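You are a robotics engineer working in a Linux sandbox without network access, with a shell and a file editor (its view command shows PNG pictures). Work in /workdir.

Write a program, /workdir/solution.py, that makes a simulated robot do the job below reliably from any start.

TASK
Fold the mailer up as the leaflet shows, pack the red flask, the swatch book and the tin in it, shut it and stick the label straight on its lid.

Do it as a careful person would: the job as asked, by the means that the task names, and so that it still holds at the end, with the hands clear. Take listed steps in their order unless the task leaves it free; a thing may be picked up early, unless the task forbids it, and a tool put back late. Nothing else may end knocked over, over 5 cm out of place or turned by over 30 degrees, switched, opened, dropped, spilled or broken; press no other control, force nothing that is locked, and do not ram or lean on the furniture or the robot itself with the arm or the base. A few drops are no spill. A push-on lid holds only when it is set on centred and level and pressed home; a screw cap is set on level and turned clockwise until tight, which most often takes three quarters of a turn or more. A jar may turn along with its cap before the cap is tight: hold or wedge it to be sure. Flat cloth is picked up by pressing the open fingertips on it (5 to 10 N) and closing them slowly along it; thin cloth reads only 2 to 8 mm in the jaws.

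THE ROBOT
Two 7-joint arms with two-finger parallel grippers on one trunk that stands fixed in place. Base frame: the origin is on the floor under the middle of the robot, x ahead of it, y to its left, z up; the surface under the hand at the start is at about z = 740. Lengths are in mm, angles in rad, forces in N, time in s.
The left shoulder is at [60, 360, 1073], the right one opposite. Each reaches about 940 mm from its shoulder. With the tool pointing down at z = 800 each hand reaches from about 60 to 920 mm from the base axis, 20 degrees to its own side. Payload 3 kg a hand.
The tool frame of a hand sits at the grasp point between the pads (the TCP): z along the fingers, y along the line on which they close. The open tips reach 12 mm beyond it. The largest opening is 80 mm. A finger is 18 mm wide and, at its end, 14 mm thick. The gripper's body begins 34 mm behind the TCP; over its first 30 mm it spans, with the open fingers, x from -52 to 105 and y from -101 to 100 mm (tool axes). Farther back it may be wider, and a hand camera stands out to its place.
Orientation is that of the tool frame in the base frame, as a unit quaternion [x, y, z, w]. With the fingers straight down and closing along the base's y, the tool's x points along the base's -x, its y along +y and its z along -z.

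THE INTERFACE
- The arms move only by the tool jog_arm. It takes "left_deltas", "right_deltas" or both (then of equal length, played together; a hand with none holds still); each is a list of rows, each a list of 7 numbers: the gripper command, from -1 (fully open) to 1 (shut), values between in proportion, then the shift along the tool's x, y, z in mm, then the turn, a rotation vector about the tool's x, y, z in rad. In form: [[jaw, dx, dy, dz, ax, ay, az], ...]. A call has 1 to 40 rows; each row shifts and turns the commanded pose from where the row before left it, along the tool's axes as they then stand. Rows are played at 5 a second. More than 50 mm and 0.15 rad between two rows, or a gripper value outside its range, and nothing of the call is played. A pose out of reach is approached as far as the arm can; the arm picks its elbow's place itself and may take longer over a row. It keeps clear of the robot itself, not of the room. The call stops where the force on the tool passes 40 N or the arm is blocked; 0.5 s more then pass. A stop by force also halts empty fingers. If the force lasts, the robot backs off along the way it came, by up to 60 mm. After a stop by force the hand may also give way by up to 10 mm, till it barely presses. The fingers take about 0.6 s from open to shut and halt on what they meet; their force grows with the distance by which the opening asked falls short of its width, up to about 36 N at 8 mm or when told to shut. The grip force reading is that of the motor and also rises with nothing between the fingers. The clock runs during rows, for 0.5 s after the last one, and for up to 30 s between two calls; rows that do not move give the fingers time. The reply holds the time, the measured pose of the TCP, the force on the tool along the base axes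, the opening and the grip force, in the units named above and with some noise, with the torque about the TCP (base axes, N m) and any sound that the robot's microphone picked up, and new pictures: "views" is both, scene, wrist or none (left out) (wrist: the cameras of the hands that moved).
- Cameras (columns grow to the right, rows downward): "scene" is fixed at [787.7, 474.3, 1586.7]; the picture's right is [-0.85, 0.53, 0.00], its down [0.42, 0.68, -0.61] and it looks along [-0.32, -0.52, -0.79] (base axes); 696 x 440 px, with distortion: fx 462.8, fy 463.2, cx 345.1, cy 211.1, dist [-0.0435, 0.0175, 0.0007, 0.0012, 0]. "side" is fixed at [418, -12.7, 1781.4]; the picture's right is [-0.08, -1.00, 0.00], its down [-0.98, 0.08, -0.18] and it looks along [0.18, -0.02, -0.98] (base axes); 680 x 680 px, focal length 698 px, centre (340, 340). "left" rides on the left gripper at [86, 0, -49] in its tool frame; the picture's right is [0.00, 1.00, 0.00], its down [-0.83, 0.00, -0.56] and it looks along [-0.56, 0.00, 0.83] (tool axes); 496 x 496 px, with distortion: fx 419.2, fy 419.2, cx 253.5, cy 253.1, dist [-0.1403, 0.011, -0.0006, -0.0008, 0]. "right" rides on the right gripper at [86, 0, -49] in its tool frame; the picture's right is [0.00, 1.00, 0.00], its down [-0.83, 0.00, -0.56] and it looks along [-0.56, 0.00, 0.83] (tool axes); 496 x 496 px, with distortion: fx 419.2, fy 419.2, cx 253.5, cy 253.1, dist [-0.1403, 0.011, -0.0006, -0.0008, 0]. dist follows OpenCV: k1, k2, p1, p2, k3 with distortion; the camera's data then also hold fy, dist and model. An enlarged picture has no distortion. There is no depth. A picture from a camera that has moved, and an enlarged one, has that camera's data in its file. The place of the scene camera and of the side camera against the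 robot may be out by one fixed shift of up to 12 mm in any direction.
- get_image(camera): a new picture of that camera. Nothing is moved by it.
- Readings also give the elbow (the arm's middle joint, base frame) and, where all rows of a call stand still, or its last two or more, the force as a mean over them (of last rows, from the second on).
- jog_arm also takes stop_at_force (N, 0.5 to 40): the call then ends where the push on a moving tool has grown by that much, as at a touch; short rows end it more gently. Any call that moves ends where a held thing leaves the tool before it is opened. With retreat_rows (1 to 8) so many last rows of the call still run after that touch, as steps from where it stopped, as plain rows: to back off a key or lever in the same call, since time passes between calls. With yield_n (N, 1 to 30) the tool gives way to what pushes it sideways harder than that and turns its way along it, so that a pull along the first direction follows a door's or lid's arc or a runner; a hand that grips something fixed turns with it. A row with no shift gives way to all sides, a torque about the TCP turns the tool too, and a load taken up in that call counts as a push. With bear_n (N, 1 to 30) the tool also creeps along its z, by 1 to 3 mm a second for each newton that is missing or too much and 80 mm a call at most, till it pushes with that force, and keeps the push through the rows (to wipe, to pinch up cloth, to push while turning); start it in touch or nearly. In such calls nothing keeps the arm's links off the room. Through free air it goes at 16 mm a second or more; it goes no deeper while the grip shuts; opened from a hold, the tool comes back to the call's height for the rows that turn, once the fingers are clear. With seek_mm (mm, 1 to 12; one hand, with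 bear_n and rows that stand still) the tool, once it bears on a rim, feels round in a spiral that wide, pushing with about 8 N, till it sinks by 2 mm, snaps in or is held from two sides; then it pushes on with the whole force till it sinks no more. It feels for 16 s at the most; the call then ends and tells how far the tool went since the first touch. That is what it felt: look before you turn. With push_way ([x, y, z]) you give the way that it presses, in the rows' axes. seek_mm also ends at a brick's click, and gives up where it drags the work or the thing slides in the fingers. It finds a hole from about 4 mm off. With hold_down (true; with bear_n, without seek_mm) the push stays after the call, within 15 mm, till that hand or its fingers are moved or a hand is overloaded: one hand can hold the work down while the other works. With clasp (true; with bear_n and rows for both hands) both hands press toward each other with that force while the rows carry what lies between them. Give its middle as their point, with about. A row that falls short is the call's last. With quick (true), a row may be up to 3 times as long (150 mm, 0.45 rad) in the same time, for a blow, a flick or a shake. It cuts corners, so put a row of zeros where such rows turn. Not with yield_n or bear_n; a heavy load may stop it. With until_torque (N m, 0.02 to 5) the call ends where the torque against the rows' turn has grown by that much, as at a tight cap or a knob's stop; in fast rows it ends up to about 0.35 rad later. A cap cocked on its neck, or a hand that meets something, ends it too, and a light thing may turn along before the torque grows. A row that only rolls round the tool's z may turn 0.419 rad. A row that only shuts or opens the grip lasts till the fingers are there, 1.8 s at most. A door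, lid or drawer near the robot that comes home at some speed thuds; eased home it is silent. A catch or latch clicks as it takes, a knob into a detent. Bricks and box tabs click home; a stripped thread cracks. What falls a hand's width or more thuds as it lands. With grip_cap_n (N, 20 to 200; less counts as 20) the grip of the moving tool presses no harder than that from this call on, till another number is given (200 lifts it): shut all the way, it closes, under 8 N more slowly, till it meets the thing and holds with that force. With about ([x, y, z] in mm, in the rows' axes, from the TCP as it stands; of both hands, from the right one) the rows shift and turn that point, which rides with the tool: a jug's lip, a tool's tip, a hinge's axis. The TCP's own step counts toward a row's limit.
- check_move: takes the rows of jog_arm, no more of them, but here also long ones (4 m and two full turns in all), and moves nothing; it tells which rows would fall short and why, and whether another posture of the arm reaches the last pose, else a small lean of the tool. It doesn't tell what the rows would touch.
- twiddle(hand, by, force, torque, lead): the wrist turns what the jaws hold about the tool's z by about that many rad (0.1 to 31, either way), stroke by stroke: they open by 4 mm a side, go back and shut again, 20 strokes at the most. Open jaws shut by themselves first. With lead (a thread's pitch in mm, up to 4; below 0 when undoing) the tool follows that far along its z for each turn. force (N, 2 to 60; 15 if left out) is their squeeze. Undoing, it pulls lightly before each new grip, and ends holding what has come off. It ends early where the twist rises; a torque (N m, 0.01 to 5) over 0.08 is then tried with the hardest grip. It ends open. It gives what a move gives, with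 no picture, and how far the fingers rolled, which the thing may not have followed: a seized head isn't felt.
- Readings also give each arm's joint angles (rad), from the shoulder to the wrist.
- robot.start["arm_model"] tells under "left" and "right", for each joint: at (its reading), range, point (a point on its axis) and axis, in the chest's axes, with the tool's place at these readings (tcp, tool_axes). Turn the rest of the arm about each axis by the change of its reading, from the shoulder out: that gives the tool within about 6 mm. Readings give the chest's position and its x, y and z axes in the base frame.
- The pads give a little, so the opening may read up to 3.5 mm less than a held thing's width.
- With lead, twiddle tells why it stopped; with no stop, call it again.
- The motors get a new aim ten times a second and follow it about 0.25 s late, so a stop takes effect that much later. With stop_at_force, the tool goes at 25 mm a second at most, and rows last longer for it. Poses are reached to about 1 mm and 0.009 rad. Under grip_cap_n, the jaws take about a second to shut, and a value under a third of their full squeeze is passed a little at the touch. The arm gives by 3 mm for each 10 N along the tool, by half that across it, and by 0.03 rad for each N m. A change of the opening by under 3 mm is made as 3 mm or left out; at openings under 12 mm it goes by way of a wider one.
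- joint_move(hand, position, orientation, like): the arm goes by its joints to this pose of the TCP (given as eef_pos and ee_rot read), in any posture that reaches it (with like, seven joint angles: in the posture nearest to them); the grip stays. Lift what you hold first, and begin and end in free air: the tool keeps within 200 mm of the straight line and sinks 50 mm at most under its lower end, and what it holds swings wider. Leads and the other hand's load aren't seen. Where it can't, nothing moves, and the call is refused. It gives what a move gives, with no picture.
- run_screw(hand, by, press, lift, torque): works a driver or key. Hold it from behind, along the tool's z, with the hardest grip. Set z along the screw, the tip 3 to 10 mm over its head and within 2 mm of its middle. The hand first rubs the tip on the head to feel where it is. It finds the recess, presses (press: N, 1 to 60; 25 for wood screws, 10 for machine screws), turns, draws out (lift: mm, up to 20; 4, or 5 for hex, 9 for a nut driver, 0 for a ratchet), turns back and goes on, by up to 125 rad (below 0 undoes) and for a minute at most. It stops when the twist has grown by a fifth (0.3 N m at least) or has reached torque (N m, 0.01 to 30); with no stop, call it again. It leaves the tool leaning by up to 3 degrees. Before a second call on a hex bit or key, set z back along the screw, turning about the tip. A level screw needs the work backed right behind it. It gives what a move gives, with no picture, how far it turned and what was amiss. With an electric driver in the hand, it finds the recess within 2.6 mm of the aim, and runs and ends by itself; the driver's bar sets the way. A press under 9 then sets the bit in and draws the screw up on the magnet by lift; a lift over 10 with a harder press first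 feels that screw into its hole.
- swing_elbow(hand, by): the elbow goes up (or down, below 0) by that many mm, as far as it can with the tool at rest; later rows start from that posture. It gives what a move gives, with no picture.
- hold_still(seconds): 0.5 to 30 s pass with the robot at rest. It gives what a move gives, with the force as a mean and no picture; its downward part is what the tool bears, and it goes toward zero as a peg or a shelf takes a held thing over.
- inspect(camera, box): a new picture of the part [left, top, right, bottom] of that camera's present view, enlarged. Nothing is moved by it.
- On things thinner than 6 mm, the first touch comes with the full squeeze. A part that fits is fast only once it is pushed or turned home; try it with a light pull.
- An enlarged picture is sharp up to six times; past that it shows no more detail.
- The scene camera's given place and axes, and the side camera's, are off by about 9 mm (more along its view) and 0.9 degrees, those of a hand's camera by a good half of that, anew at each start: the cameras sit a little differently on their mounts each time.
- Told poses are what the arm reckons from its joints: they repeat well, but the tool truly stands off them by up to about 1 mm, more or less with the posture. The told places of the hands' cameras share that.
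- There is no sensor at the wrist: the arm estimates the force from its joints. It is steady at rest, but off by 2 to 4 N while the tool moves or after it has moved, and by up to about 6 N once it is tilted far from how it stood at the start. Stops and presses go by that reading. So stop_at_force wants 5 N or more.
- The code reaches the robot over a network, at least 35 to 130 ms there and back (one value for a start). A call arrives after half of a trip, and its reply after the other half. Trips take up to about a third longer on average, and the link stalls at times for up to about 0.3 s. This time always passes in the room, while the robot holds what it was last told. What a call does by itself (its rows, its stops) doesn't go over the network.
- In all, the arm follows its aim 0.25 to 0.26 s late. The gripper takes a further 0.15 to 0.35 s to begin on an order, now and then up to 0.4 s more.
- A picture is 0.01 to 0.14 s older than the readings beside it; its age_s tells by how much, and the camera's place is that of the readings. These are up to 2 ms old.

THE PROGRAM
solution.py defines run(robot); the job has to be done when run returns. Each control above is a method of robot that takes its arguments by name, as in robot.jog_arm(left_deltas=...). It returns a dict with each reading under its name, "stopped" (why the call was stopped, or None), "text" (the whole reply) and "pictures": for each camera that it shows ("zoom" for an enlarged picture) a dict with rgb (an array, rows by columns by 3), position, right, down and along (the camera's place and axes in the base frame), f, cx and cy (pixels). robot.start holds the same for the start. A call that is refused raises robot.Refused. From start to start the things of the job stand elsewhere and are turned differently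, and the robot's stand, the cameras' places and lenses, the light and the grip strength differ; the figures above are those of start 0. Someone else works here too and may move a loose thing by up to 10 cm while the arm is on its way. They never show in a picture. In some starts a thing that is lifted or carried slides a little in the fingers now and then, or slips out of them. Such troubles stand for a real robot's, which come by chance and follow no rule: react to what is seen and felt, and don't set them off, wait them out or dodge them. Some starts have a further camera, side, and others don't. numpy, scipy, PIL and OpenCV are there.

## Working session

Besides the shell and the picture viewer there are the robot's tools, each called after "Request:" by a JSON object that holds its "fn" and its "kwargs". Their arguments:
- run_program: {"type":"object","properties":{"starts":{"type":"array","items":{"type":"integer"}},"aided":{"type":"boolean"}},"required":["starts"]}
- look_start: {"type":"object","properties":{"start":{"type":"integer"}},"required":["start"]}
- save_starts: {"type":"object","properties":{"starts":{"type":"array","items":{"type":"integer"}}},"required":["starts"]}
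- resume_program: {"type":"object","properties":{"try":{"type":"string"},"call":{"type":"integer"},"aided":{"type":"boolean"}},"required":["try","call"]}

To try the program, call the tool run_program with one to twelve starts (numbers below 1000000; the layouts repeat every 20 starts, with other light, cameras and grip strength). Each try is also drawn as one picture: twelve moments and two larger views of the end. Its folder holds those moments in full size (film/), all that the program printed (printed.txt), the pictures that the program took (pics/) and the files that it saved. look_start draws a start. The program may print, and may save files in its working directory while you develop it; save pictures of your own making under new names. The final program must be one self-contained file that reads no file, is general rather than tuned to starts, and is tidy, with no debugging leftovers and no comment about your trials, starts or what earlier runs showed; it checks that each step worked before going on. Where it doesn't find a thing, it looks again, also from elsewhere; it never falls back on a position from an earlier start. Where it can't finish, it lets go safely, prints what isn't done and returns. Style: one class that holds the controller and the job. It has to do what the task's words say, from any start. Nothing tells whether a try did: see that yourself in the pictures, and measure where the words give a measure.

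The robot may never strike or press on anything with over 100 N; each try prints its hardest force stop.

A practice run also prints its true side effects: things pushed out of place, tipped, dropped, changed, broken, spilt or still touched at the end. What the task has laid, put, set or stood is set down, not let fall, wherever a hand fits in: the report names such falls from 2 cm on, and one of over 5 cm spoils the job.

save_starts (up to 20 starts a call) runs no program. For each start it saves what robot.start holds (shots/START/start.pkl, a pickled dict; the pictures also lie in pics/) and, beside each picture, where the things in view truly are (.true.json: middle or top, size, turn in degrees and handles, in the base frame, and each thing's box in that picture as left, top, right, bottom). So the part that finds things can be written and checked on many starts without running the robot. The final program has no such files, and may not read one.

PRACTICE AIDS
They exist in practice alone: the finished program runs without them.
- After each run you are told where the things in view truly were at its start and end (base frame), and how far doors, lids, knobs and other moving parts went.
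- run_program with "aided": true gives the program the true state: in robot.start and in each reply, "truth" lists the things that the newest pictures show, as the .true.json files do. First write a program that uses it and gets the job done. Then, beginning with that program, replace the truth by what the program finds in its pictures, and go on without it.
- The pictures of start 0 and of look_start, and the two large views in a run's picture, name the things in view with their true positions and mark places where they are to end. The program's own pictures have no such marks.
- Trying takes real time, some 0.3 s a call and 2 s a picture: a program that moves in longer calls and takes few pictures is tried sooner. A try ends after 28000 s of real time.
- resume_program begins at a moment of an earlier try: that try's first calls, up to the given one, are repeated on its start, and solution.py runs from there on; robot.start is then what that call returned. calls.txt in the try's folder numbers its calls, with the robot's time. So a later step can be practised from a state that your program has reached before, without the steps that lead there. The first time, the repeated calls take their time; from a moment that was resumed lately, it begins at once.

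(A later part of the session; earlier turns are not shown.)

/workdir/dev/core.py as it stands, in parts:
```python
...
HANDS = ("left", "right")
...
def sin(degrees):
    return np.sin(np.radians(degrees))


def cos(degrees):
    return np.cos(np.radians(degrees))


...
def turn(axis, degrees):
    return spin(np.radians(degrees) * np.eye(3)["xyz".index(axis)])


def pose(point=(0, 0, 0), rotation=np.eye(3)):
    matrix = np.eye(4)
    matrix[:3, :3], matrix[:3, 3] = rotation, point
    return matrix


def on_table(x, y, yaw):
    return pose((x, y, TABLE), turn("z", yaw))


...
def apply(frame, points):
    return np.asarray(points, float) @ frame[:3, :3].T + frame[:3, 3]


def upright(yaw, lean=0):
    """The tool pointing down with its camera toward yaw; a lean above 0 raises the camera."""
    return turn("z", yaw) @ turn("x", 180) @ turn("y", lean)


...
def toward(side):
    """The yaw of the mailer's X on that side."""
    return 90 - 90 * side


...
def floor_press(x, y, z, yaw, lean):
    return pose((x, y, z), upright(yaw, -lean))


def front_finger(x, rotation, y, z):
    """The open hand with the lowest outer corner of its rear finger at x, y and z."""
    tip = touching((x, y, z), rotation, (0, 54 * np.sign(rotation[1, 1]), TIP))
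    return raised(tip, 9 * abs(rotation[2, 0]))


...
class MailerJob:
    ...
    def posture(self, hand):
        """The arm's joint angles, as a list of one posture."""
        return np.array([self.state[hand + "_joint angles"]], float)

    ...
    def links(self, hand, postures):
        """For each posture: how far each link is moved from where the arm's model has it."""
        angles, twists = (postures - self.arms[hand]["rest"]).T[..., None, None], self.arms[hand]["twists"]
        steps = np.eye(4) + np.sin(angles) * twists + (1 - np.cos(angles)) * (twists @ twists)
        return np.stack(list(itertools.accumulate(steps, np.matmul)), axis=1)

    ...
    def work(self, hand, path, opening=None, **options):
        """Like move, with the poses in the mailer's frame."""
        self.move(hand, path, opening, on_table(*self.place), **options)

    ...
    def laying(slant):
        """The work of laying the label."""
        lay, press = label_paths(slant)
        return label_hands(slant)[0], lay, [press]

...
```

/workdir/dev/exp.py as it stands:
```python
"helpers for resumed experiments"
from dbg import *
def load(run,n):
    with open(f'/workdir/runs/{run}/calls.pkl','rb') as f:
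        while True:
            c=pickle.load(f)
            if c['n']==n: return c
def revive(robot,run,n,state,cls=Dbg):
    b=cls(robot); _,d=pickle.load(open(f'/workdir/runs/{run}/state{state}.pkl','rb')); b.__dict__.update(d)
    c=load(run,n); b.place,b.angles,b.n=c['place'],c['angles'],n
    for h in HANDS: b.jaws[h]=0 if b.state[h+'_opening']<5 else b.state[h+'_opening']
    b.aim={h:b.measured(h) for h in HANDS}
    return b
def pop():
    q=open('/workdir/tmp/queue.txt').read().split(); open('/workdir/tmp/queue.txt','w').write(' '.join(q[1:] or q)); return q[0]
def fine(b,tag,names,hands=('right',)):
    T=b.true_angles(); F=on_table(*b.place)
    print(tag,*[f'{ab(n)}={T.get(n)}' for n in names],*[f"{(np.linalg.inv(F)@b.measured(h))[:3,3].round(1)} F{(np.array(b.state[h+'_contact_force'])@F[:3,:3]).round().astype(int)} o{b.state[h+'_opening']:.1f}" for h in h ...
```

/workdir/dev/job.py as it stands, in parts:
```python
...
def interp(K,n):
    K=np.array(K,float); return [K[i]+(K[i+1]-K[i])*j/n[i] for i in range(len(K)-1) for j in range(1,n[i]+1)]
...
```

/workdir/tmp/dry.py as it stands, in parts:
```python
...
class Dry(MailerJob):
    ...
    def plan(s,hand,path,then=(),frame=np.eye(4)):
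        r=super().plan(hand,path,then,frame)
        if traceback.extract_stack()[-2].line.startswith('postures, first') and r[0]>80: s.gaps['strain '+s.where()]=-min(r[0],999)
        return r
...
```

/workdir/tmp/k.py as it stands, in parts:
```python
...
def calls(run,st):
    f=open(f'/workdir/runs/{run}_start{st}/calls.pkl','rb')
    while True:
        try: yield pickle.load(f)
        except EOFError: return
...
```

```bash
cd /workdir; for s in 41 57 44; do echo "#### $s"; sed -n '/^== 12/,$p' runs/109_start$s/log.txt | cut -c1-200 | sed 's/| .*err/| err/' | head -50; done
```

```text
#### 41
== 12 shutting the lid (call 553, t=1104, 03:28)
[557] t=1108 look q=1.00 lt-6 ll+5 | err [-0.1  0.2 -0.3]
[596] t=1171 look q=1.00 li-4 lt-6 ll+5 | err [-0.3 -0.2 -0.2]
== 13 the label (call 596, t=1171, 03:30)
  spot[599] label 0.69 [ 435.  -345.5  270.5] [-1.  -0.5]
  peelings [(34, -35), (134, 58), (188, 50), (199, 65)]
  spot[607] label 0.77 [ 435.5 -345.5  270.5] [-0.5 -0.5]
  spot[614] label 0.27 [ 448.5 -350.   180. ] [ 58.5 -43. ]
[620] t=1214 look q=0.98 li-5 lt-7 ll+5 | err [ 0.4 -0.1 -0.2]
  swing refused[621] left 2 it found no way there; nothing moved
  swing refused[622] left 2 it found no way there; nothing moved
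  ~[624] left hand out of reach, approached as far as the arm can: row 2 (row 2: joint 6 at its end (1 is at the shoulder); short by 29.0 mm and 0.0 rad)
  ~[625] left hand out of reach, approached as far as the arm can: row 1 (row 1: joint 6 at its end (1 is at the shoulder); short by 12.0 mm and 0.035 rad)
  ~[626] left hand out of reach, approached as far as the arm can: row 1 (row 1: joint 6 at its end (1 is at the shoulder); short by 38.0 mm and 0.035 rad)
[626] t=1230 TROUBLE a pose is out of reach l:[ 19 -23 204] F[-3  1  1] o0 | err [ 0.4 -0.1 -0.2
== 13 the label (call 630, t=1238, 03:32)
  spot[632] label 0.4 [ 445. -231.  192.] [ -56. -731.]
  spot[634] label 0.47 [ 319.5 -412.5   99. ] [-181.5 -912.5]
  spot[636] label 0.5 [ 319.  -386.5   85. ] [-182.  -886.5]
  spot[638] label 0.48 [ 327.  -405.5   90. ] [-174.  -905.5]
  spot[641] label 0.49 [ 319.5 -409.5   99. ] [-125.5  -75.5]
[646] t=1265 look q=0.98 li-5 lt-7 ll+5 | err [ 0.4 -0.1 -0.2]
  swing refused[647] left 2 it found no way there; nothing moved
  swing refused[648] left 2 it found no way there; nothing moved
  ~[650] left hand out of reach, approached as far as the arm can: row 2 (row 2: joint 6 at its end (1 is at the shoulder); short by 29.0 mm and 0.0 rad)
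  ~[651] left hand out of reach, approached as far as the arm can: row 1 (row 1: joint 6, 7 at its end (1 is at the shoulder); short by 22.0 mm and 0.017 rad)
  ~[652] left hand out of reach, approached as far as the arm can: row 1 (row 1: joint 6 at its end (1 is at the shoulder); short by 23.0 mm and 0.017 rad)
  ~[653] left hand out of reach, approached as far as the arm can: row 1 (row 1: joint 6 at its end (1 is at the shoulder); short by 22.0 mm and 0.017 rad)
  ~[654] left hand out of reach, approached as far as the arm can: row 1 (row 1: joint 6, 7 at its end (1 is at the shoulder); short by 37.0 mm and 0.035 rad)
[654] t=1282 TROUBLE a path is out of reach l:[ 22 -24 203] F[-2  2 -1] o0 | err [ 0.4 -0.1 -0.2
[658] t=1290 END | err [ 0.4 -0.1 -0.2]
{'red flask': ([402.0, 11.0, 752.0], -78.0, 0), 'swatch book': ([425.0, -82.0, 751.0], -78.0, 0), 'tin': ([402.0, -41.0, 752.0], -41.0, 0), 'label': ([503.0, 500.0, 997.0], 180.0, 90)}
#### 57
== 12 shutting the lid (call 505, t=1074, 03:28)
[509] t=1078 look q=1.00 ll+4 lt-5 | err [ 0.1 -1.1 -0.2]
[548] t=1144 look q=1.00 ll+4 lt-5 | err [ 0.3 -0.8 -0.2]
== 13 the label (call 548, t=1144, 03:30)
  spot[551] label 0.8 [ 554.  -293.5  251.5] [1.  0.5]
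  peelings [(24, -50), (42, 50), (46, -35), (56, -58), (74, 58), (179, 65), (197, 35)]
  spot[562] label 0.79 [ 554.  -295.   251.5] [ 1. -1.]
  !![566] stopped in row 14 (left hand): the force on the tool passed its limit at 40 N (the readings are from after the stop); the commanded pose is now the measured one
[566] t=1168 TROUBLE stopped in row 14 (left hand): the force on the tool passed its limit at 40 N (t l:[377  62  90] F[-1  3  1] o0 | tu=88 rwi=95 li=92 rbe=90 ll=90 ba=91 lwi=94 lt=89 lbe=90 rwa=90 
== 13 the label (call 570, t=1176, 03:30)
  spot[572] label 0.45 [ 505.  -300.   251.5] [  -3. -800.]
  spot[574] label 0.47 [ 504.  -301.   252.5] [  -4. -801.]
  spot[576] label 0.44 [ 581.  -405.5  342. ] [  73.  -905.5]
  spot[578] label 0.46 [ 504. -301.  252.] [  -3. -801.]
  spot[583] label 0.58 [ 646.  -573.5  180. ] [ 233.  -833.5]
  spot[587] label 0.63 [ 649.5 -578.     0. ] [  86.5 -838. ]
  spot[591] label 0.55 [ 647.5 -574.5    0. ] [ 164.5 -834.5]
[591] t=1207 TROUBLE not found: label | err [ 0.3 -0.8 -0.2]
[594] t=1214 END | err [ 0.3 -0.8 -0.2]
{'red flask': ([474.0, 144.0, 752.0], -92.0, 0), 'swatch book': ([471.0, 47.0, 751.0], 88.0, 0), 'tin': ([461.0, 92.0, 752.0], -101.0, 0), 'label': ([508.0, 500.0, 1006.0], 180.0, 90)}
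#### 44
== 12 shutting the lid (call 584, t=1155, 03:31)
[588] t=1160 look q=1.00 rt-4 | err [-1.  -0.2 -0.4]
  ~[625] right hand out of reach, approached as far as the arm can: row 1 (row 1: the arm would meet the other arm; short by 42.0 mm and 0.0 rad)
  ~[626] right hand out of reach, approached as far as the arm can: row 1 (row 1: the arm would meet the other arm; short by 42.0 mm and 0.0 rad)
  ~[627] right hand out of reach, approached as far as the arm can: row 1 (row 1: the arm would meet the other arm; short by 42.0 mm and 0.0 rad)
  ~[628] right hand out of reach, approached as far as the arm can: row 1 (row 1: the arm would meet the other arm; short by 42.0 mm and 0.0 rad)
  ~[629] right hand out of reach, approached as far as the arm can: row 1 (row 1: the arm would meet the other arm; short by 42.0 mm and 0.0 rad)
  ~[630] right hand out of reach, approached as far as the arm can: row 1 (row 1: the arm would meet the other arm; short by 42.0 mm and 0.0 rad)
  ~[631] right hand out of reach, approached as far as the arm can: row 1 (row 1: the arm would meet the other arm; short by 42.0 mm and 0.0 rad)
  ~[632] right hand out of reach, approached as far as the arm can: row 1 (row 1: the arm would meet the other arm; short by 42.0 mm and 0.0 rad)
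  ~[633] right hand out of reach, approached as far as the arm can: row 1 (row 1: the arm would meet the other arm; short by 42.0 mm and 0.0 rad)
  ~[634] right hand out of reach, approached as far as the arm can: row 1 (row 1: the arm would meet the other arm; short by 42.0 mm and 0.0 rad)
[634] t=1226 look q=-1.00  | err [-1.  -0.2 -0.4]
[634] t=1226 TROUBLE the hand can't be raised r:[  0 -61 140] F[-1  0 -2] o56 | err [-1.  -0.2 -
  ~[637] right hand out of reach, approached as far as the arm can: row 1 (row 1: the arm would meet the other arm; short by 5.0 mm and 0.0 rad)
  ~[638] right hand out of reach, approached as far as the arm can: row 1 (row 1: the arm would meet the other arm; short by 5.0 mm and 0.0 rad)
  ~[639] right hand out of reach, approached as far as the arm can: row 1 (row 1: the arm would meet the other arm; short by 5.0 mm and 0.0 rad)
  ~[640] right hand out of reach, approached as far as the arm can: row 1 (row 1: the arm would meet the other arm; short by 5.0 mm and 0.0 rad)
  ~[641] right hand out of reach, approached as far as the arm can: row 1 (row 1: the arm would meet the other arm; short by 5.0 mm and 0.0 rad)
  ~[642] right hand out of reach, approached as far as the arm can: row 1 (row 1: the arm would meet the other arm; short by 42.0 mm and 0.0 rad)
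  ~[643] right hand out of reach, approached as far as the arm can: row 1 (row 1: the arm would meet the other arm; short by 42.0 mm and 0.0 rad)
  ~[644] right hand out of reach, approached as far as the arm can: row 1 (row 1: the arm would meet the other arm; short by 42.0 mm and 0.0 rad)
  ~[645] right hand out of reach, approached as far as the arm can: row 1 (row 1: the arm would meet the other arm; short by 42.0 mm and 0.0 rad)
  ~[646] right hand out of reach, approached as far as the arm can: row 1 (row 1: the arm would meet the other arm; short by 42.0 mm and 0.0 rad)
  ~[647] right hand out of reach, approached as far as the arm can: row 1 (row 1: the arm would meet the other arm; short by 42.0 mm and 0.0 rad)
  ~[648] right hand out of reach, approached as far as the arm can: row 1 (row 1: the arm would meet the other arm; short by 42.0 mm and 0.0 rad)
  ~[649] right hand out of reach, approached as far as the arm can: row 1 (row 1: the arm would meet the other arm; short by 42.0 mm and 0.0 rad)
  ~[650] right hand out of reach, approached as far as the arm can: row 1 (row 1: the arm would meet the other arm; short by 42.0 mm and 0.0 rad)
  ~[651] right hand out of reach, approached as far as the arm can: row 1 (row 1: the arm would meet the other arm; short by 42.0 mm and 0.0 rad)
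== 12 shutting the lid (call 655, t=1246, 03:34)
[659] t=1251 look q=0.99 li-8 | err [-0.5 -0.2 -0.4]
  swing refused[686] left 21 it found no way there; nothing moved
  swing refused[687] left 21 it found no way there; nothing moved
  ~[690] right hand out of reach, approached as far as the arm can: row 1 (row 1: the arm would meet the other arm; short by 38.0 mm and 0.0 rad)
  ~[691] right hand out of reach, approached as far as the arm can: row 1 (row 1: the arm would meet the other arm; short by 40.0 mm and 0.0 rad)
  ~[692] right hand out of reach, approached as far as the arm can: row 1 (row 1: the arm would meet the other arm; short by 40.0 mm and 0.0 rad)
  ~[693] right hand out of reach, approached as far as the arm can: row 1 (row 1: the arm would meet the other arm; short by 40.0 mm and 0.0 rad)
  ~[694] right hand out of reach, approached as far as the arm can: row 1 (row 1: the arm would meet the other arm; short by 40.0 mm and 0.0 rad)
  ~[695] right hand out of reach, approached as far as the arm can: row 1 (row 1: the arm would meet the other arm; short by 40.0 mm and 0.0 rad)
  ~[696] right hand out of reach, approached as far as the arm can: row 1 (row 1: the arm would meet the other arm; short by 40.0 mm and 0.0 rad)
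  ~[697] right hand out of reach, approached as far as the arm can: row 1 (row 1: the arm would meet the other arm; short by 40.0 mm and 0.0 rad)
  ~[698] right hand out of reach, approached as far as the arm can: row 1 (row 1: the arm would meet the other arm; short by 40.0 mm and 0.0 rad)
  ~[699] right hand out of reach, approached as far as the arm can: row 1 (row 1: the arm would meet the other arm; short by 40.0 mm and 0.0 rad)
[699] t=1303 look q=-1.00  | err [-0.5 -0.2 -0.4]
[699] t=1303 TROUBLE the hand can't be raised r:[  1 -61 144] F[0 0 1] o56 | err [-0.5 -0.2 -0.4
  ~[702] right hand out of reach, approached as far as the arm can: row 3 (row 3: the arm would meet the other arm; short by 5.0 mm and 0.0 rad)
  ~[703] right hand out of reach, approached as far as the arm can: row 3 (row 3: the arm would meet the other arm; short by 5.0 mm and 0.0 rad)
  ~[704] right hand out of reach, approached as far as the arm can: row 1 (row 1: the arm would meet the other arm; short by 3.0 mm and 0.0 rad)
  ~[705] right hand out of reach, approached as far as the arm can: row 1 (row 1: the arm would meet the other arm; short by 3.0 mm and 0.0 rad)
  ~[706] right hand out of reach, approached as far as the arm can: row 1 (row 1: the arm would meet the other arm; short by 3.0 mm and 0.0 rad)
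```

```bash
cd /workdir; cat src/60_see.py | sed -n '/def viewpoints\|def outlooks/,$p'; dev/T 109 44 615 640; dev/T 109 57 556 568; dev/T 109 41 616 630
```

```text
    def outlooks(self, hand, target, slant, distance, turns):
        """Yields a picture from each of these directions that the hand can take up."""
        for offset in turns:
            goal = viewpoint(target, 180 + SIDE[hand] * offset, slant, distance)
            if self.plan(hand, [goal])[0] < 100 and goal[0, 3] > LOOK_LIMIT:
                self.travel(hand, goal)
                yield self.snap(hand)

    def look(self, *hands, scan=None):
        """Finds anew where the mailer lies and how it is folded; scan lists angles to try for creases."""
        scan, views = scan or {}, []
        points = placed(CORNERS, self.place, self.angles)
        target = (points.min(axis=0) + points.max(axis=0)) / 2 * (1, 1, 0.7) + (0, 0, 0.3 * TABLE)
        sources = itertools.cycle([self.outlooks(h, target, 30, 440, (65, 125, 95, 30)) for h in hands])
        for _ in range(4 * len(hands)):
            views += itertools.islice(next(sources), 1)
            if len(views) < 2:
                continue
            before = self.place, self.angles
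            self.place, self.angles = self.search(views[-2:], scan)
            slack = {c: 12 if c in scan else 1.5 + 0.03 * abs(a) for c, a in self.angles.items()}
            if self.fit(views[-2:], slack, (8, 5, 3, 3)) > 0.5:
                return
            self.place, self.angles = before
        raise RuntimeError("the mailer isn't seen as expected")

    def approach(self, hand, path, opening=None, then=()):
        """Like go, and makes sure that the mailer is still there."""
        self.go(hand, path, opening, then)
        views, before = [self.snap(hand)], self.place
        place, _ = self.search(views, {})
        gain = self.overlap(views, place, self.angles) - self.overlap(views, before, self.angles)
        if gain > 1500 and np.linalg.norm((place - before) * (1, 1, 2)) > 10:
            self.look(hand)
            if np.linalg.norm((self.place - before) * (1, 1, 2)) > 15:
                raise RuntimeError("the mailer was moved")
            self.go(hand, path, opening, then)
[615] feel:886 l:[-102 1 68] F[1 0 14] o60 r:[1 -62 70] F[0 3 2] o56 g 111
[616] feel:886 l:[-102 1 68] F[1 0 14] o60 r:[0 -62 67] F[1 3 3] o56 g 109
[617] feel:886 l:[-102 1 68] F[1 1 14] o60 r:[0 -62 66] F[2 2 8] o56 g 109
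[618] feel:886 l:[-102 1 68] F[1 1 13] o60 r:[0 -61 66] F[5 1 13] o55 g 109
[619] shut:1839 l:[-102 1 68] F[1 1 13] o60 r:[0 -61 66] F[4 1 13] o56 hol gap 110
[620] shut:1840 l:[-102 1 68] F[0 0 14] o60 r:[0 -62 140] F[1 2 -2] o56 g 141
[621] shut:1841 l:[-161 0 111] F[2 0 -1] o60 r:[0 -62 140] F[1 2 -2] o56 g 176
[622] rise:845 r:[0 -61 139] F[0 0 -2] o56 g 149
[623] swing:853 r:[1 -61 140] F[0 1 -2] o56 joi gap 56
travel left strain 5 off 0.6 0.006 [0.6 -0.4 0. 2.5 -0. 1.2 -0.5]
[624] outlooks:1073 r:[1 -61 140] F[0 1 -2] o56 get gap 56
[625] rise:845 r:[0 -61 140] F[-1 0 -2] o56 g 56
[626] rise:845 r:[0 -61 140] F[-1 0 -2] o56 g 56
[627] rise:845 r:[0 -61 140] F[-1 0 -2] o56 g 56
[628] rise:845 r:[0 -61 140] F[-1 0 -2] o56 g 56
[629] rise:845 r:[0 -61 140] F[-1 1 -2] o56 g 56
[630] rise:845 r:[0 -61 140] F[-1 0 -2] o56 g 56
[631] rise:845 r:[0 -61 140] F[-1 1 -2] o56 g 56
[632] rise:845 r:[0 -61 140] F[-1 0 -2] o56 g 56
[633] rise:845 r:[0 -61 140] F[-1 1 -2] o56 g 56
[634] rise:845 r:[0 -61 140] F[-1 0 -2] o56 g 56
[635] r:[0 -61 140] F[-1 0 -2] o56 get gap 56
[636] withdraw:908 r:[0 -61 140] F[-1 0 -2] o70 g 56
[637] withdraw:910 r:[0 -61 140] F[-1 0 -2] o70 g 56
[638] withdraw:910 r:[0 -61 140] F[-1 0 -2] o70 g 56
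[639] withdraw:910 r:[0 -61 140] F[-1 1 -2] o70 g 56
[640] withdraw:910 r:[0 -61 140] F[-1 0 -2] o70 g 56
[560] swing:853 joi gap 216
[561] peel_label:1897 l:[297 56 212] F[1 4 -2] o30 g 242
travel left strain 4 off 0.3 0.003 [0.8 0.5 0.1 1.8 2.2 0.5 -0.3]
[562] on_feeder:1876 l:[297 56 212] F[1 4 -2] o30 get gap 242
[563] peel_label:1900 l:[372 43 83] F[1 5 0] o30 g 243
[564] peel_label:1901 l:[379 67 83] F[0 4 0] o30 g 232
[565] peel_label:1902 l:[380 70 99] F[2 3 -2] o30 g 226
[566] peel_label:1903 l:[377 62 90] F[-1 3 1] o0 g 233
[567] l:[377 62 90] F[-1 3 1] o0 get gap 233
[568] withdraw:910 l:[351 55 102] F[2 6 -2] o0 g 251
[616] swing:853 joi gap 510
travel left strain 4 off 0.5 0.004 [-0.3 -0.3 -0. 2.5 0. 0.9 -0.3]
[617] swing:853 joi gap 380
travel right strain 2 off 0.2 0.005 [0.6 -0.6 0. 2.6 -0. 1.2 -0.5]
[618] outlooks:1073 get gap 380
[619] swing:853 joi gap 405
travel right strain 2 off 0.5 0.005 [0.5 -0.2 -0.1 2.3 -0.1 1.1 -1.6]
[620] outlooks:1073 get gap 405
[621] swing:853 joi gap 510
travel right strain 3 off 0.3 0.005 [-0.4 -0.3 0. 2.5 0. 0.9 -0.3]
[622] swing:853 joi gap 510
[623] lay_label:1922 g 288
[624] lay_label:1922 l:[20 -23 229] F[-2 0 0] o0 g 282
[625] lay_label:1922 l:[20 -23 209] F[-4 0 1] o0 g 266
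[626] lay_label:1922 l:[19 -23 204] F[-3 1 1] o0 g 272
[627] l:[19 -23 204] F[-3 1 1] o0 get gap 272
[628] withdraw:910 l:[3 -43 220] F[-2 0 0] o0 g 279
[629] rise:845 g 281
[630] swing:853 joi gap 504
travel left strain 6 off 0.4 0.005 [-0.4 -0.3 0.1 2.5 0. 0.9 -0.3]
```

```bash
cd /workdir; cat tmp/dry.py; cat tmp/k.py; sed -n 1,94p src/20_geom.py | grep -n "^def " ; grep -n "" runs/109_start41/calls.txt | sed -n 618,630p | cut -c1-400
```

```text
import sys; sys.path.insert(0,'/workdir/dev')
from core import *
import pickle,time,traceback
np.set_printoptions(precision=0,suppress=True,linewidth=200)
class Dry(MailerJob):
    tries=1
    def __init__(s,st):
        class R:
            start=pickle.load(open(f'/workdir/shots/{st%20}/start.pkl','rb'))
            class Refused(Exception): pass
            def check_move(**k): return {'text':''}
        super().__init__(R); s.place,s.things,s.edge,s.room=pickle.load(open(f'/workdir/tmp/map{st}.pkl','rb'))
        s.cmd=dict(s.aim); s.gaps={}; s.t=0; s.width=0; s.pics=0; s.calls=0
    def where(s):
        f=[x for x in traceback.extract_stack() if x.filename.endswith('core.py') and x.name not in('call','move','go','work','grip','dwell','snap','travel','attempt','run','approach','carry')]
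        return f[-1].name if f[-1].name not in('park',) or len(f)<2 else f[-2].name+'.park'
    def put(s,h,w):
        q,ok=s.follow(h,s.cmd[h],s.posture(h)); r=s.arms[h]['ranges']
        if not ok[0] or (q[0]<r[:,0]-(np.arange(7)==3)*.3).any() or (q[0]>r[:,1]).any(): s.gaps[w+' REACH '+h]=-99
        s.state[h+'_joint angles']=q[0]
        s.state[h+'_eef_pos']=s.cmd[h][:3,3]; s.state[h+'_ee_rot']=Rotation.from_matrix(s.cmd[h][:3,:3]).as_quat()
        s.gaps[w]=min(s.gaps.get(w,999),s.arm_gap('left',s.posture('left'),s.posture('right'))[0,0])
    def call(s,c,**k):
        s.calls+=1; w=s.where()
        if c=='hold_still': s.t+=k['seconds']
        if c=='joint_move':
            h=k['hand']; s.t+=3.5; s.cmd[h]=pose(k['position'],Rotation.from_quat(k['orientation']).as_matrix()); s.state[h+'_joint angles']=k['like']; s.put(h,w)
        if c!='jog_arm': return {'stopped':None,'text':''}
        s.t+=.7; h=next(iter(k))[:-7]
        for r in k[h+'_deltas']:
            s.t+=.2; assert np.linalg.norm(r[1:4])<=50 and np.linalg.norm(r[4:])<=.15
            s.cmd[h]=s.cmd[h]@pose(r[1:4],spin(r[4:])); s.put(h,w)
            s.state[h+'_opening']=max(40-40*r[0],s.width or 3)
        s.clicked=True
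        return {'stopped':None,'text':''}
    def plan(s,hand,path,then=(),frame=np.eye(4)):
        r=super().plan(hand,path,then,frame)
        if traceback.extract_stack()[-2].line.startswith('postures, first') and r[0]>80: s.gaps['strain '+s.where()]=-min(r[0],999)
        return r
    def survey(s): s.park(*HANDS)
    def snap(s,h): s.pics+=1; return 1
    def feel(s,h,start,way,d,give=0): s.work(h,pose(4*vec(*way))@start); return 4 if len(d)!=7 else np.inf
    def back_off(s,n): s.o.append('BACKOFF '+n); w=s.width; s.width=0; super().back_off(n); s.width=w
    def look(s,*hands,scan=None):
        points = placed(CORNERS, s.place, s.angles)
        target = (points.min(axis=0) + points.max(axis=0)) / 2 * (1, 1, 0.7) + (0, 0, 0.3 * TABLE)
        src=itertools.cycle([s.outlooks(h, target, 30, 440, (65, 125, 95, 30)) for h in hands]); v=[]
        for _ in range(4*len(hands)):
            v+=itertools.islice(next(src),1)
            if len(v)>1: return
        s.gaps['NO LOOK '+str(hands)]=-99
    def approach(s,*a): s.go(*a); s.pics+=1
    def spot(s,name,v,around,half,lift=0): return (0 if s.has_label and name=='label' else 1,s.things[name]) if name in s.things and not lift else (1,s.place)
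    def pick_up(s,n,o): s.width=2*ITEMS[n][0]; return super().pick_up(n,o)
    def put_aside(s,n,sp): super().put_aside(n,sp); s.width=0; s.o.append('aside '+n)
    def pack(s,n): super().pack(n); s.width=0
    def report(s,t): traceback.print_exc()
    def job(s,first=0,last=99):
        s.o=[]
        for i,(n,*f) in list(enumerate(s.steps()))[first:last+1]:
            s.gaps={}; s.attempt(*f); bad={k:round(v) for k,v in s.gaps.items() if v<20}
            s.o.append(f'{i}:{s.place}'*(i in(2,3,4,5,6))+(f' {i}{bad}' if bad else ''))
        return ' '.join(x for x in s.o if x)+f' slant {s.slant}'
if __name__=='__main__':
    for st in map(int,sys.argv[1:]):
        t=time.time(); j=Dry(st); print(st,j.job(),'| T',round(j.t),'pics',j.pics,'calls',j.calls,'cpu',round(time.time()-t),flush=True)
import sys,pickle; sys.path.insert(0,'/workdir/dev')
from core import *
np.set_printoptions(precision=1,suppress=True,linewidth=200)
def calls(run,st):
    f=open(f'/workdir/runs/{run}_start{st}/calls.pkl','rb')
    while True:
        try: yield pickle.load(f)
        except EOFError: return
if __name__=='__main__':
  for st in (24,32,33):
    p=None
    for c in calls(107,st):
        t=c['true'].get('right top',0)
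        if p is not None and c['n']>260 and abs(t-p)>3 and t>85: print(st,c['n'],c['fn'],p,t,c['true']['back'],c['true']['front'])
        p=t
  for st in (24,33,29,25):
    print('#',st)
    for c in calls(107,st):
        if c['fn'] in('lay_label',) and c['control']=='jog_arm':
            F=np.linalg.inv(on_table(*c['known']['mailer']['centre'][:2],c['known']['mailer']['yaw'])); l=c['known']['label']
            print(c['n'],list(c['args'])[0][:1],apply(F,l['centre']),round(wrap(l['yaw']-c['known']['mailer']['yaw'])),l['tilt'],[(F@c['tools'][h])[:3,3] for h in HANDS if c['tools'][h][2,3]<1000],'li',c['true']['lid'])
2:def vec(*values):
6:def sin(degrees):
10:def cos(degrees):
14:def wrap(degrees):
18:def heading(v):
22:def spin(rotvec):
26:def rotvec(matrix):
30:def turn(axis, degrees):
34:def pose(point=(0, 0, 0), rotation=np.eye(3)):
40:def on_table(x, y, yaw):
44:def raised(frame, height):
48:def apply(frame, points):
52:def upright(yaw, lean=0):
57:def viewpoint(target, yaw, slant, distance):
64:def between(start, end, part):
70:def ramp(keys, counts):
77:def apart(start, end):
82:def posed(frame, path):
88:def only_pose(step):
92:def over(tool):
618:618 1211.9 s get_image
619:619 1214.2 s joint_move
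620:620 1214.3 s get_image
621:621 1217.0 s joint_move
622:622 1217.8 s joint_move
623:623 1226.2 s jog_arm
624:624 1227.2 s jog_arm
625:625 1228.5 s jog_arm
626:626 1229.6 s jog_arm
627:627 1229.7 s get_image
628:628 1231.4 s jog_arm
629:629 1232.3 s jog_arm
630:630 1238.0 s joint_move
```

```bash
cd /workdir; cat > tmp/p41.py <<'E'
import sys; sys.path.insert(0,'/workdir/tmp')
from k import *
from dry import Dry
def at(run,st,n,state):
    j=Dry(st%20); j.__dict__.update(pickle.load(open(f'/workdir/runs/{run}_start{st}/state{state}.pkl','rb'))[1])
    for c in calls(run,st):
        if c['n']==n: break
    for h in HANDS:
        j.state[h+'_joint angles']=c['joints'][h]; j.aim[h]=j.cmd[h]=c['tools'][h]
    j.place=c['place']; return j
if __name__=='__main__':
  np.set_printoptions(precision=2)
  j=at(109,41,621,13); F=on_table(*j.place); print(j.place,j.posture('left'),j.arms['left']['ranges'].T)
  for sl in (-35,-50,35,50,58,65):
    h,lay,then=j.laying(sl); s,p=j.plan(h,lay,then,F); print(sl,s,len(p)); print(p[:3])
    for q in p[:1]:
        qs=np.linspace(j.posture(h)[0],q,7); print((j.links(h,qs)[:,-1]@j.arms[h]['tool'])[:,:3,3].round())
E
python tmp/p41.py; grep -n "peelings\|bring" runs/109_start41/log.txt
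```

```text
[413.06 -33.6  -77.82] [[-0.32 -0.26 -0.    2.47  0.    0.94 -0.33]] [[-2.86 -1.73 -2.86  0.5  -2.86 -0.58 -3.65]
 [ 2.86  1.73  2.86  3.04  2.86  3.12  2.08]]
-35 81.98763367346689 2
[[-0.53 -1.16  1.65  2.43  2.23  0.32  1.01]
 [ 0.88 -0.06  0.    2.45 -2.2   0.38 -1.83]]
[[ 480.  500. 1030.]
 [ 530.  370. 1108.]
 [ 536.  238. 1169.]
 [ 511.  117. 1193.]
 [ 471.   18. 1172.]
 [ 429.  -44. 1106.]
 [ 397.  -60. 1005.]]
-50 inf 0
[]
35 204.99068108477394 2
[[-0.3  -0.71  1.12  2.79  2.3   0.7   0.05]
 [-0.22 -0.61  1.03  2.78  2.31  0.62 -0.04]]
[[ 480. -500. 1030.]
 [ 499. -385. 1043.]
 [ 498. -282. 1053.]
 [ 482. -195. 1056.]
 [ 457. -128. 1049.]
 [ 427.  -83. 1032.]
 [ 397.  -60. 1005.]]
50 150.6448919989081 2
[[-0.4  -0.63  1.03  2.83  2.2   1.06 -0.07]
 [ 1.33 -0.4  -0.7   2.73  2.18  0.44 -0.56]]
[[ 480. -500. 1030.]
 [ 484. -394. 1029.]
 [ 476. -296. 1030.]
 [ 458. -211. 1030.]
 [ 437. -142. 1026.]
 [ 415.  -91. 1018.]
 [ 397.  -59. 1005.]]
58 180.55455049796504 3
[[ 1.63 -0.63 -1.1   2.73  1.91  0.38 -0.56]
 [-0.55 -0.58  1.02  2.83  2.09  1.28 -0.13]
 [-0.6  -0.64  1.08  2.84  2.11  1.34 -0.1 ]]
[[ 480. -500. 1030.]
 [ 509. -407. 1050.]
 [ 521. -322. 1072.]
 [ 516. -248. 1086.]
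 [ 498. -185. 1081.]
 [ 462. -127. 1053.]
 [ 401.  -74. 1005.]]
65 95.3600372410203 4
[[ 1.83 -1.06 -1.32  2.73  1.57  0.1  -0.5 ]
 [ 1.47 -0.46 -1.03  2.75  1.75  0.69 -0.41]
 [-0.69 -0.52  1.08  2.8   2.01  1.44 -0.18]]
[[ 480. -500. 1030.]
 [ 516. -416. 1086.]
 [ 529. -342. 1138.]
 [ 527. -283. 1166.]
 [ 517. -226. 1152.]
 [ 485. -155. 1093.]
 [ 402.  -74. 1005.]]
9:  bring [402. -74. -49.] -> [428. -52. -15.] left
14:  bring [427. -52. -15.] -> [488. -40. -83.] right
24:  bring [489. -42. -83.] -> [ 536.  188. -104.] left
35:  bring [ 537.  188. -104.] -> [512.  80. -97.] right
44:  bring [512.  82. -97.] -> [512.  82. -97.] right
50:  peelings [(34, -35), (137, 58), (191, 50), (201, 65)]
51:  bring [512.  82. -97.] -> [404. -28. -76.] left
95:  peelings [(34, -35), (134, 58), (188, 50), (199, 65)]
```

```bash
cd /workdir; head -20 runs/109_start40/log.txt | cut -c1-250; dev/T 109 40 28 80 fr,ba,err | cut -c1-170; echo; dev/T 109 43 60 70 fr,ba,err | cut -c1-170
```

```text
== 0 finding the things (call 0, t=0, 02:56)
== 1 the front wall (call 17, t=27, 02:57)
[21] t=43 look q=0.91  |  err [-0.3 -0.6 -0.3]
  front ('left', -28) [1. 0. 0.] [ 0. -0. -1.]
  edge [1.  0.3]
  !![52] stopped in row 4 (right hand): the force on the tool passed its limit at 40 N (the readings are from after the stop); the commanded pose is now the measured one
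[52] t=92 TROUBLE stopped in row 4 (right hand): the force on the tool passed its limit at 40 N (t l:[ -28 -149   50] F[-1  0 -1] o80 r:[-29  52  18] F[3 0 3] o80 | fr=17 err [-1.3  4.6 -0.3]
== 1 the front wall (call 61, t=108, 02:59)
[65] t=113 look q=0.91  | fr=17 err [ 0.3 -0.6 -0.3]
  front ('left', -28) [-1.  0. -0.] [ 0. -0. -1.]
  !![78] stopped in row 9 (right hand): the force on the tool passed its limit at 40 N (the readings are from after the stop); the commanded pose is now the measured one
[78] t=139 TROUBLE stopped in row 9 (right hand): the force on the tool passed its limit at 40 N (t l:[ -28 -147   45] F[-1 -1  0] o80 r:[-29  50  19] F[4 2 5] o80 | ba=5 fr=26 err [-0.9 10.6 -0.3]
[87] t=154 END | fr=18 err [-0.9 10.6 -0.3]
{'red flask': ([471.0, 275.0, 749.0], 169.0, 0), 'swatch book': ([657.0, 255.0, 748.0], 120.0, 0), 'tin': ([552.0, 272.0, 749.0], 171.0, 0), 'label': ([671.0, -326.0, 815.0], -122.0, 0)}
[28] swing:853 r:[-28 46 30] F[2 2 1] o80 err [-0.3 -0.6 -0.3] joi gap 133
[29] approach:1095 l:[-29 -193 84] F[-1 0 1] o80 r:[-29 45 30] F[3 1 1] o80 err [-0.3 -0.6 -0.3] g 139
travel left strain 5 off 0.7 0.002 [0.7 0.2 0. 2.5 -0. 0.4 1.7]
[30] approach:1096 l:[-29 -193 84] F[-1 0 1] o80 r:[-29 45 30] F[3 1 1] o80 err [-0.3 -0.6 -0.3] get gap 139
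[31] fold_front:1504 l:[-29 -194 83] F[-1 0 1] o80 r:[-28 46 24] F[2 1 2] o80 err [-0.3 -0.6 -0.3] g 138
[32] fold_front:1505 l:[-28 -194 84] F[-1 0 1] o80 r:[-28 47 18] F[9 -2 23] o80 err [-0.8 0.2 -0.3] g 137
[33] find_edge:1474 l:[-28 -174 22] F[-1 1 2] o80 r:[-29 47 18] F[9 -3 23] o80 err [-0.8 0.2 -0.3] g 143
[34] feel:886 l:[-28 -173 18] F[-1 1 2] o80 r:[-29 47 18] F[8 -2 23] o80 err [-0.8 0.2 -0.3] g 145
[35] feel:886 l:[-28 -173 17] F[-2 0 1] o80 r:[-29 47 18] F[8 -2 23] o80 err [-0.8 0.2 -0.3] g 144
[36] feel:886 l:[-28 -173 16] F[-1 1 1] o80 r:[-29 47 18] F[8 -2 23] o80 err [-0.8 0.2 -0.3] g 145
[37] feel:886 l:[-28 -173 15] F[-1 0 1] o80 r:[-29 47 18] F[8 -2 23] o80 err [-0.8 0.2 -0.3] g 146
[38] feel:886 l:[-28 -174 14] F[-1 0 2] o80 r:[-29 47 18] F[8 -2 23] o80 err [-0.8 0.2 -0.3] g 145
[39] feel:886 l:[-28 -173 14] F[-1 0 2] o80 r:[-29 47 18] F[8 -2 23] o80 err [-0.8 0.2 -0.3] g 145
[40] feel:886 l:[-28 -173 14] F[-2 -1 5] o80 r:[-29 47 18] F[8 -2 22] o80 err [-0.8 0.2 -0.3] g 146
[41] feel:886 l:[-28 -173 13] F[-2 -2 7] o80 r:[-29 47 18] F[7 -2 22] o80 err [-0.8 0.2 -0.3] g 147
[42] find_edge:1478 l:[-28 -173 14] F[-1 0 1] o80 r:[-29 47 18] F[7 -2 22] o80 err [-0.8 0.2 -0.3] g 146
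[43] feel:886 l:[-28 -169 14] F[0 0 1] o80 r:[-29 47 18] F[7 -2 22] o80 err [-0.8 0.2 -0.3] g 142
[44] feel:886 l:[-28 -168 15] F[-1 -1 1] o80 r:[-29 47 18] F[7 -2 22] o80 err [-0.8 0.2 -0.3] g 142
[45] feel:886 l:[-28 -167 14] F[-1 0 1] o80 r:[-29 47 18] F[7 -2 22] o80 err [-0.8 0.2 -0.3] g 140
[46] feel:886 l:[-28 -166 14] F[-2 -1 3] o80 r:[-29 47 18] F[7 -2 22] o80 err [-0.8 0.2 -0.3] g 140
[47] feel:886 l:[-28 -165 14] F[-1 -1 2] o80 r:[-29 47 18] F[7 -2 22] o80 err [-0.8 0.2 -0.3] g 139
[48] feel:886 l:[-28 -165 14] F[-2 -2 1] o80 r:[-29 47 18] F[7 -2 22] o80 err [-0.8 0.2 -0.3] g 139
[49] feel:886 l:[-28 -164 14] F[-1 -6 4] o79 r:[-29 47 18] F[6 -1 22] o80 err [-0.8 0.2 -0.3] g 139
[50] feel:886 l:[-28 -164 14] F[-1 -6 2] o79 r:[-29 47 18] F[6 -1 22] o80 err [-0.8 0.2 -0.3] g 138
[51] fold_front:1508 l:[-29 -144 56] F[-1 -6 1] o79 r:[-30 52 18] F[4 8 20] o80 ba=2 fr=41 err [-1. 6. -0.3] g 104
[52] fold_front:1509 l:[-28 -149 50] F[-1 0 -1] o80 r:[-29 52 18] F[3 0 3] o80 fr=17 err [-1.3 4.6 -0.3] g 111
[53] l:[-28 -149 50] F[-1 0 -1] o80 r:[-29 52 18] F[3 0 3] o80 fr=17 err [-1.3 4.6 -0.3] get gap 111
[54] withdraw:908 l:[-28 -149 50] F[-1 0 -1] o80 r:[-29 52 18] F[3 0 3] o80 fr=17 err [-1.3 4.6 -0.3] g 111
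[55] withdraw:910 l:[-28 -147 80] F[-1 0 0] o80 r:[-30 52 18] F[3 0 2] o80 fr=17 err [-1.3 4.6 -0.3] g 98
[56] withdraw:908 l:[-28 -147 80] F[-1 0 0] o80 r:[-30 52 18] F[3 0 3] o80 fr=17 err [-1.3 4.6 -0.3] g 98
[57] withdraw:910 l:[-28 -147 80] F[-1 0 0] o80 r:[-30 67 44] F[1 1 0] o80 fr=17 err [-1.3 4.6 -0.3] g 118
[58] rise:845 r:[-30 67 44] F[2 1 0] o80 fr=17 err [-1.3 4.6 -0.3] g 101
[59] swing:853 r:[-30 66 44] F[2 0 0] o80 fr=17 err [-1.3 4.6 -0.3] joi gap 494
travel left strain 4 off 0.6 0.003 [-0.4 -0.3 0. 2.5 0. 0.9 -0.3]
[60] rise:845 fr=17 err [-1.3 4.6 -0.3] g 457
[61] swing:853 fr=17 err [-1.3 4.6 -0.3] joi gap 506
travel right strain 3 off 0.8 0.005 [-0.4 -0.3 0.1 2.5 0. 0.9 -0.3]
[62] swing:853 fr=17 err [-1.3 4.6 -0.3] joi gap 319
travel left strain 2 off 0.8 0.005 [0.5 0.1 0. 1.9 -0.1 1.2 -0.5]
[63] outlooks:1073 fr=17 err [-1.3 4.6 -0.3] get gap 319
[64] swing:853 fr=17 err [-1.3 4.6 -0.3] joi gap 62
travel right strain 1 off 1.1 0.001 [0.3 -0.1 0. 2.1 -0.1 1.1 -0.8]
[65] outlooks:1073 fr=17 err [-1.3 4.6 -0.3] get gap 62
[66] swing:853 fr=17 err [0.3 -0.6 -0.3] joi gap 322
travel right strain 1 off 0.9 0.004 [-0.2 -0.3 -0.1 2.5 -0. 0.9 -0.3]
[67] swing:853 fr=17 err [0.3 -0.6 -0.3] joi gap 530
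travel left strain 2 off 1.2 0.006 [-0.2 -0.3 -0.1 2.5 -0. 0.9 -0.3]
[68] swing:853 fr=17 err [0.3 -0.6 -0.3] joi gap 451
[69] approach:1095 r:[-29 45 71] F[2 -1 2] o80 fr=17 err [0.3 -0.6 -0.3] g 479
travel right strain 7 off 1.3 0.004 [-0.4 1.1 1. 1.6 -0.5 1.2 -1.9]
[70] approach:1096 r:[-29 45 71] F[2 -1 2] o80 fr=17 err [0.3 -0.6 -0.3] get gap 479
[71] fold_front:1502 r:[-28 46 30] F[2 0 2] o80 fr=17 err [0.3 -0.6 -0.3] g 492
[72] swing:853 r:[-28 46 30] F[2 1 3] o80 fr=17 err [0.3 -0.6 -0.3] joi gap 132
[73] approach:1095 l:[-28 -194 84] F[-1 1 1] o80 r:[-28 46 30] F[2 1 3] o80 fr=17 err [0.3 -0.6 -0.3] g 139
travel left strain 3 off 0.3 0.002 [0.6 0.3 0.1 2.5 -0. 0.4 -1.4]
[74] approach:1096 l:[-28 -194 84] F[-1 1 1] o80 r:[-28 46 30] F[2 1 3] o80 fr=17 err [0.3 -0.6 -0.3] get gap 139
[75] fold_front:1504 l:[-29 -194 84] F[-1 1 1] o80 r:[-28 46 24] F[2 -1 3] o80 fr=17 err [0.3 -0.6 -0.3] g 137
[76] fold_front:1505 l:[-29 -194 84] F[-1 1 1] o80 r:[-29 46 18] F[5 -2 19] o80 fr=17 err [-0.2 0.3 -0.3] g 136
[77] fold_front:1510 l:[-28 -163 23] F[0 -2 1] o80 r:[-29 46 18] F[4 -2 18] o80 fr=17 err [-0.2 0.3 -0.3] g 133
[78] fold_front:1511 l:[-28 -147 45] F[-1 -1 0] o80 r:[-29 50 19] F[4 2 5] o80 ba=5 fr=26 err [-0.9 10.6 -0.3] g 113
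[79] l:[-28 -147 45] F[-1 -1 0] o80 r:[-29 50 19] F[4 2 5] o80 ba=5 fr=26 err [-0.9 10.6 -0.3] get gap 113
[80] withdraw:908 l:[-28 -147 45] F[-1 -2 0] o80 r:[-29 50 19] F[4 2 5] o80 ba=5 fr=26 err [-0.9 10.6 -0.3] g 112

[60] feel:886 l:[28 -165 15] F[3 -3 1] o80 r:[27 47 18] F[6 -1 25] o80 err [-1. -0.9 0. ] g 140
[61] feel:886 l:[28 -165 15] F[2 -5 1] o80 r:[27 47 18] F[6 -1 24] o80 err [-1. -0.9 0. ] g 140
[62] feel:886 l:[28 -165 15] F[1 -7 1] o79 r:[27 47 18] F[6 0 24] o80 err [-1.3 0. 0. ] g 140
[63] fold_front:1508 l:[28 -144 57] F[1 -7 0] o79 r:[27 50 18] F[3 8 21] o80 fr=46 err [-1.2 3.2 0. ] g 109
[64] fold_front:1509 l:[28 -168 32] F[1 0 1] o80 r:[27 50 18] F[3 7 20] o80 fr=20 err [-1.2 3.2 0. ] g 141
[65] fold_front:1510 l:[28 -161 22] F[1 -1 0] o80 r:[27 50 18] F[3 6 21] o80 fr=20 err [-1.2 3.2 0. ] g 139
[66] fold_front:1511 l:[29 -78 44] F[0 -4 6] o80 r:[27 50 18] F[3 7 20] o80 fr=136 err [-1.2 3.2 0. ] g 66
[67] fold_front:1512 l:[29 -78 44] F[0 -4 5] o80 r:[27 50 18] F[2 7 20] o80 fr=137 err [-1.2 3.2 0. ] hol gap 65
[68] fold_front:1513 l:[28 -193 85] F[1 0 0] o80 r:[27 50 18] F[3 6 20] o80 fr=81 err [-2.1 2.9 0. ] g 146
[69] fold_front:1514 l:[28 -193 85] F[1 0 0] o80 r:[27 49 18] F[1 1 2] o80 fr=81 err [-0.9 2.2 0. ] g 145
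[70] l:[28 -193 85] F[1 0 0] o80 r:[27 49 18] F[1 1 2] o80 fr=81 err [-0.9 2.2 0. ] get gap 145
```

```bash
cd /workdir; cp solution.py tmp/solution_109.py; cat > solution.py <<'E'
import sys; sys.path.insert(0,'/workdir/dev')
from exp import *
def run(robot):
    b=revive(robot,'109_start40',77,1)
    rot=upright(toward(-1),0); rot=turn('x',-2)@rot
    at=lambda y,z: pose((0,0,.5))@front_finger(-28,rot,y,z)
    arc=lambda a,r: at(-56.5-r*cos(a),r*sin(a))
    b.aim['right']=on_table(*b.place)@floor_press(-28,46,10.3,90,30)
    try:
        for a in range(15,141,5):
            b.work('left',arc(a,np.interp(a,(12,45,90),(51,46,41))))
            m=b.known['mailer']
            fine(b,f"{a} {apply(np.linalg.inv(on_table(*b.place)),m['centre']).round(1)} t{m['tilt']}",['front','back'],HANDS)
    except RuntimeError as e: print(e)
E
ls runs/109_start40 | head -30
```

```text
calls.pkl
calls.txt
film
film.png
log.txt
pics
printed.txt
solution.py
state0.pkl
state1.pkl
trace.txt
v021_look.jpg
v052_trouble.jpg
v065_look.jpg
v078_trouble.jpg
```

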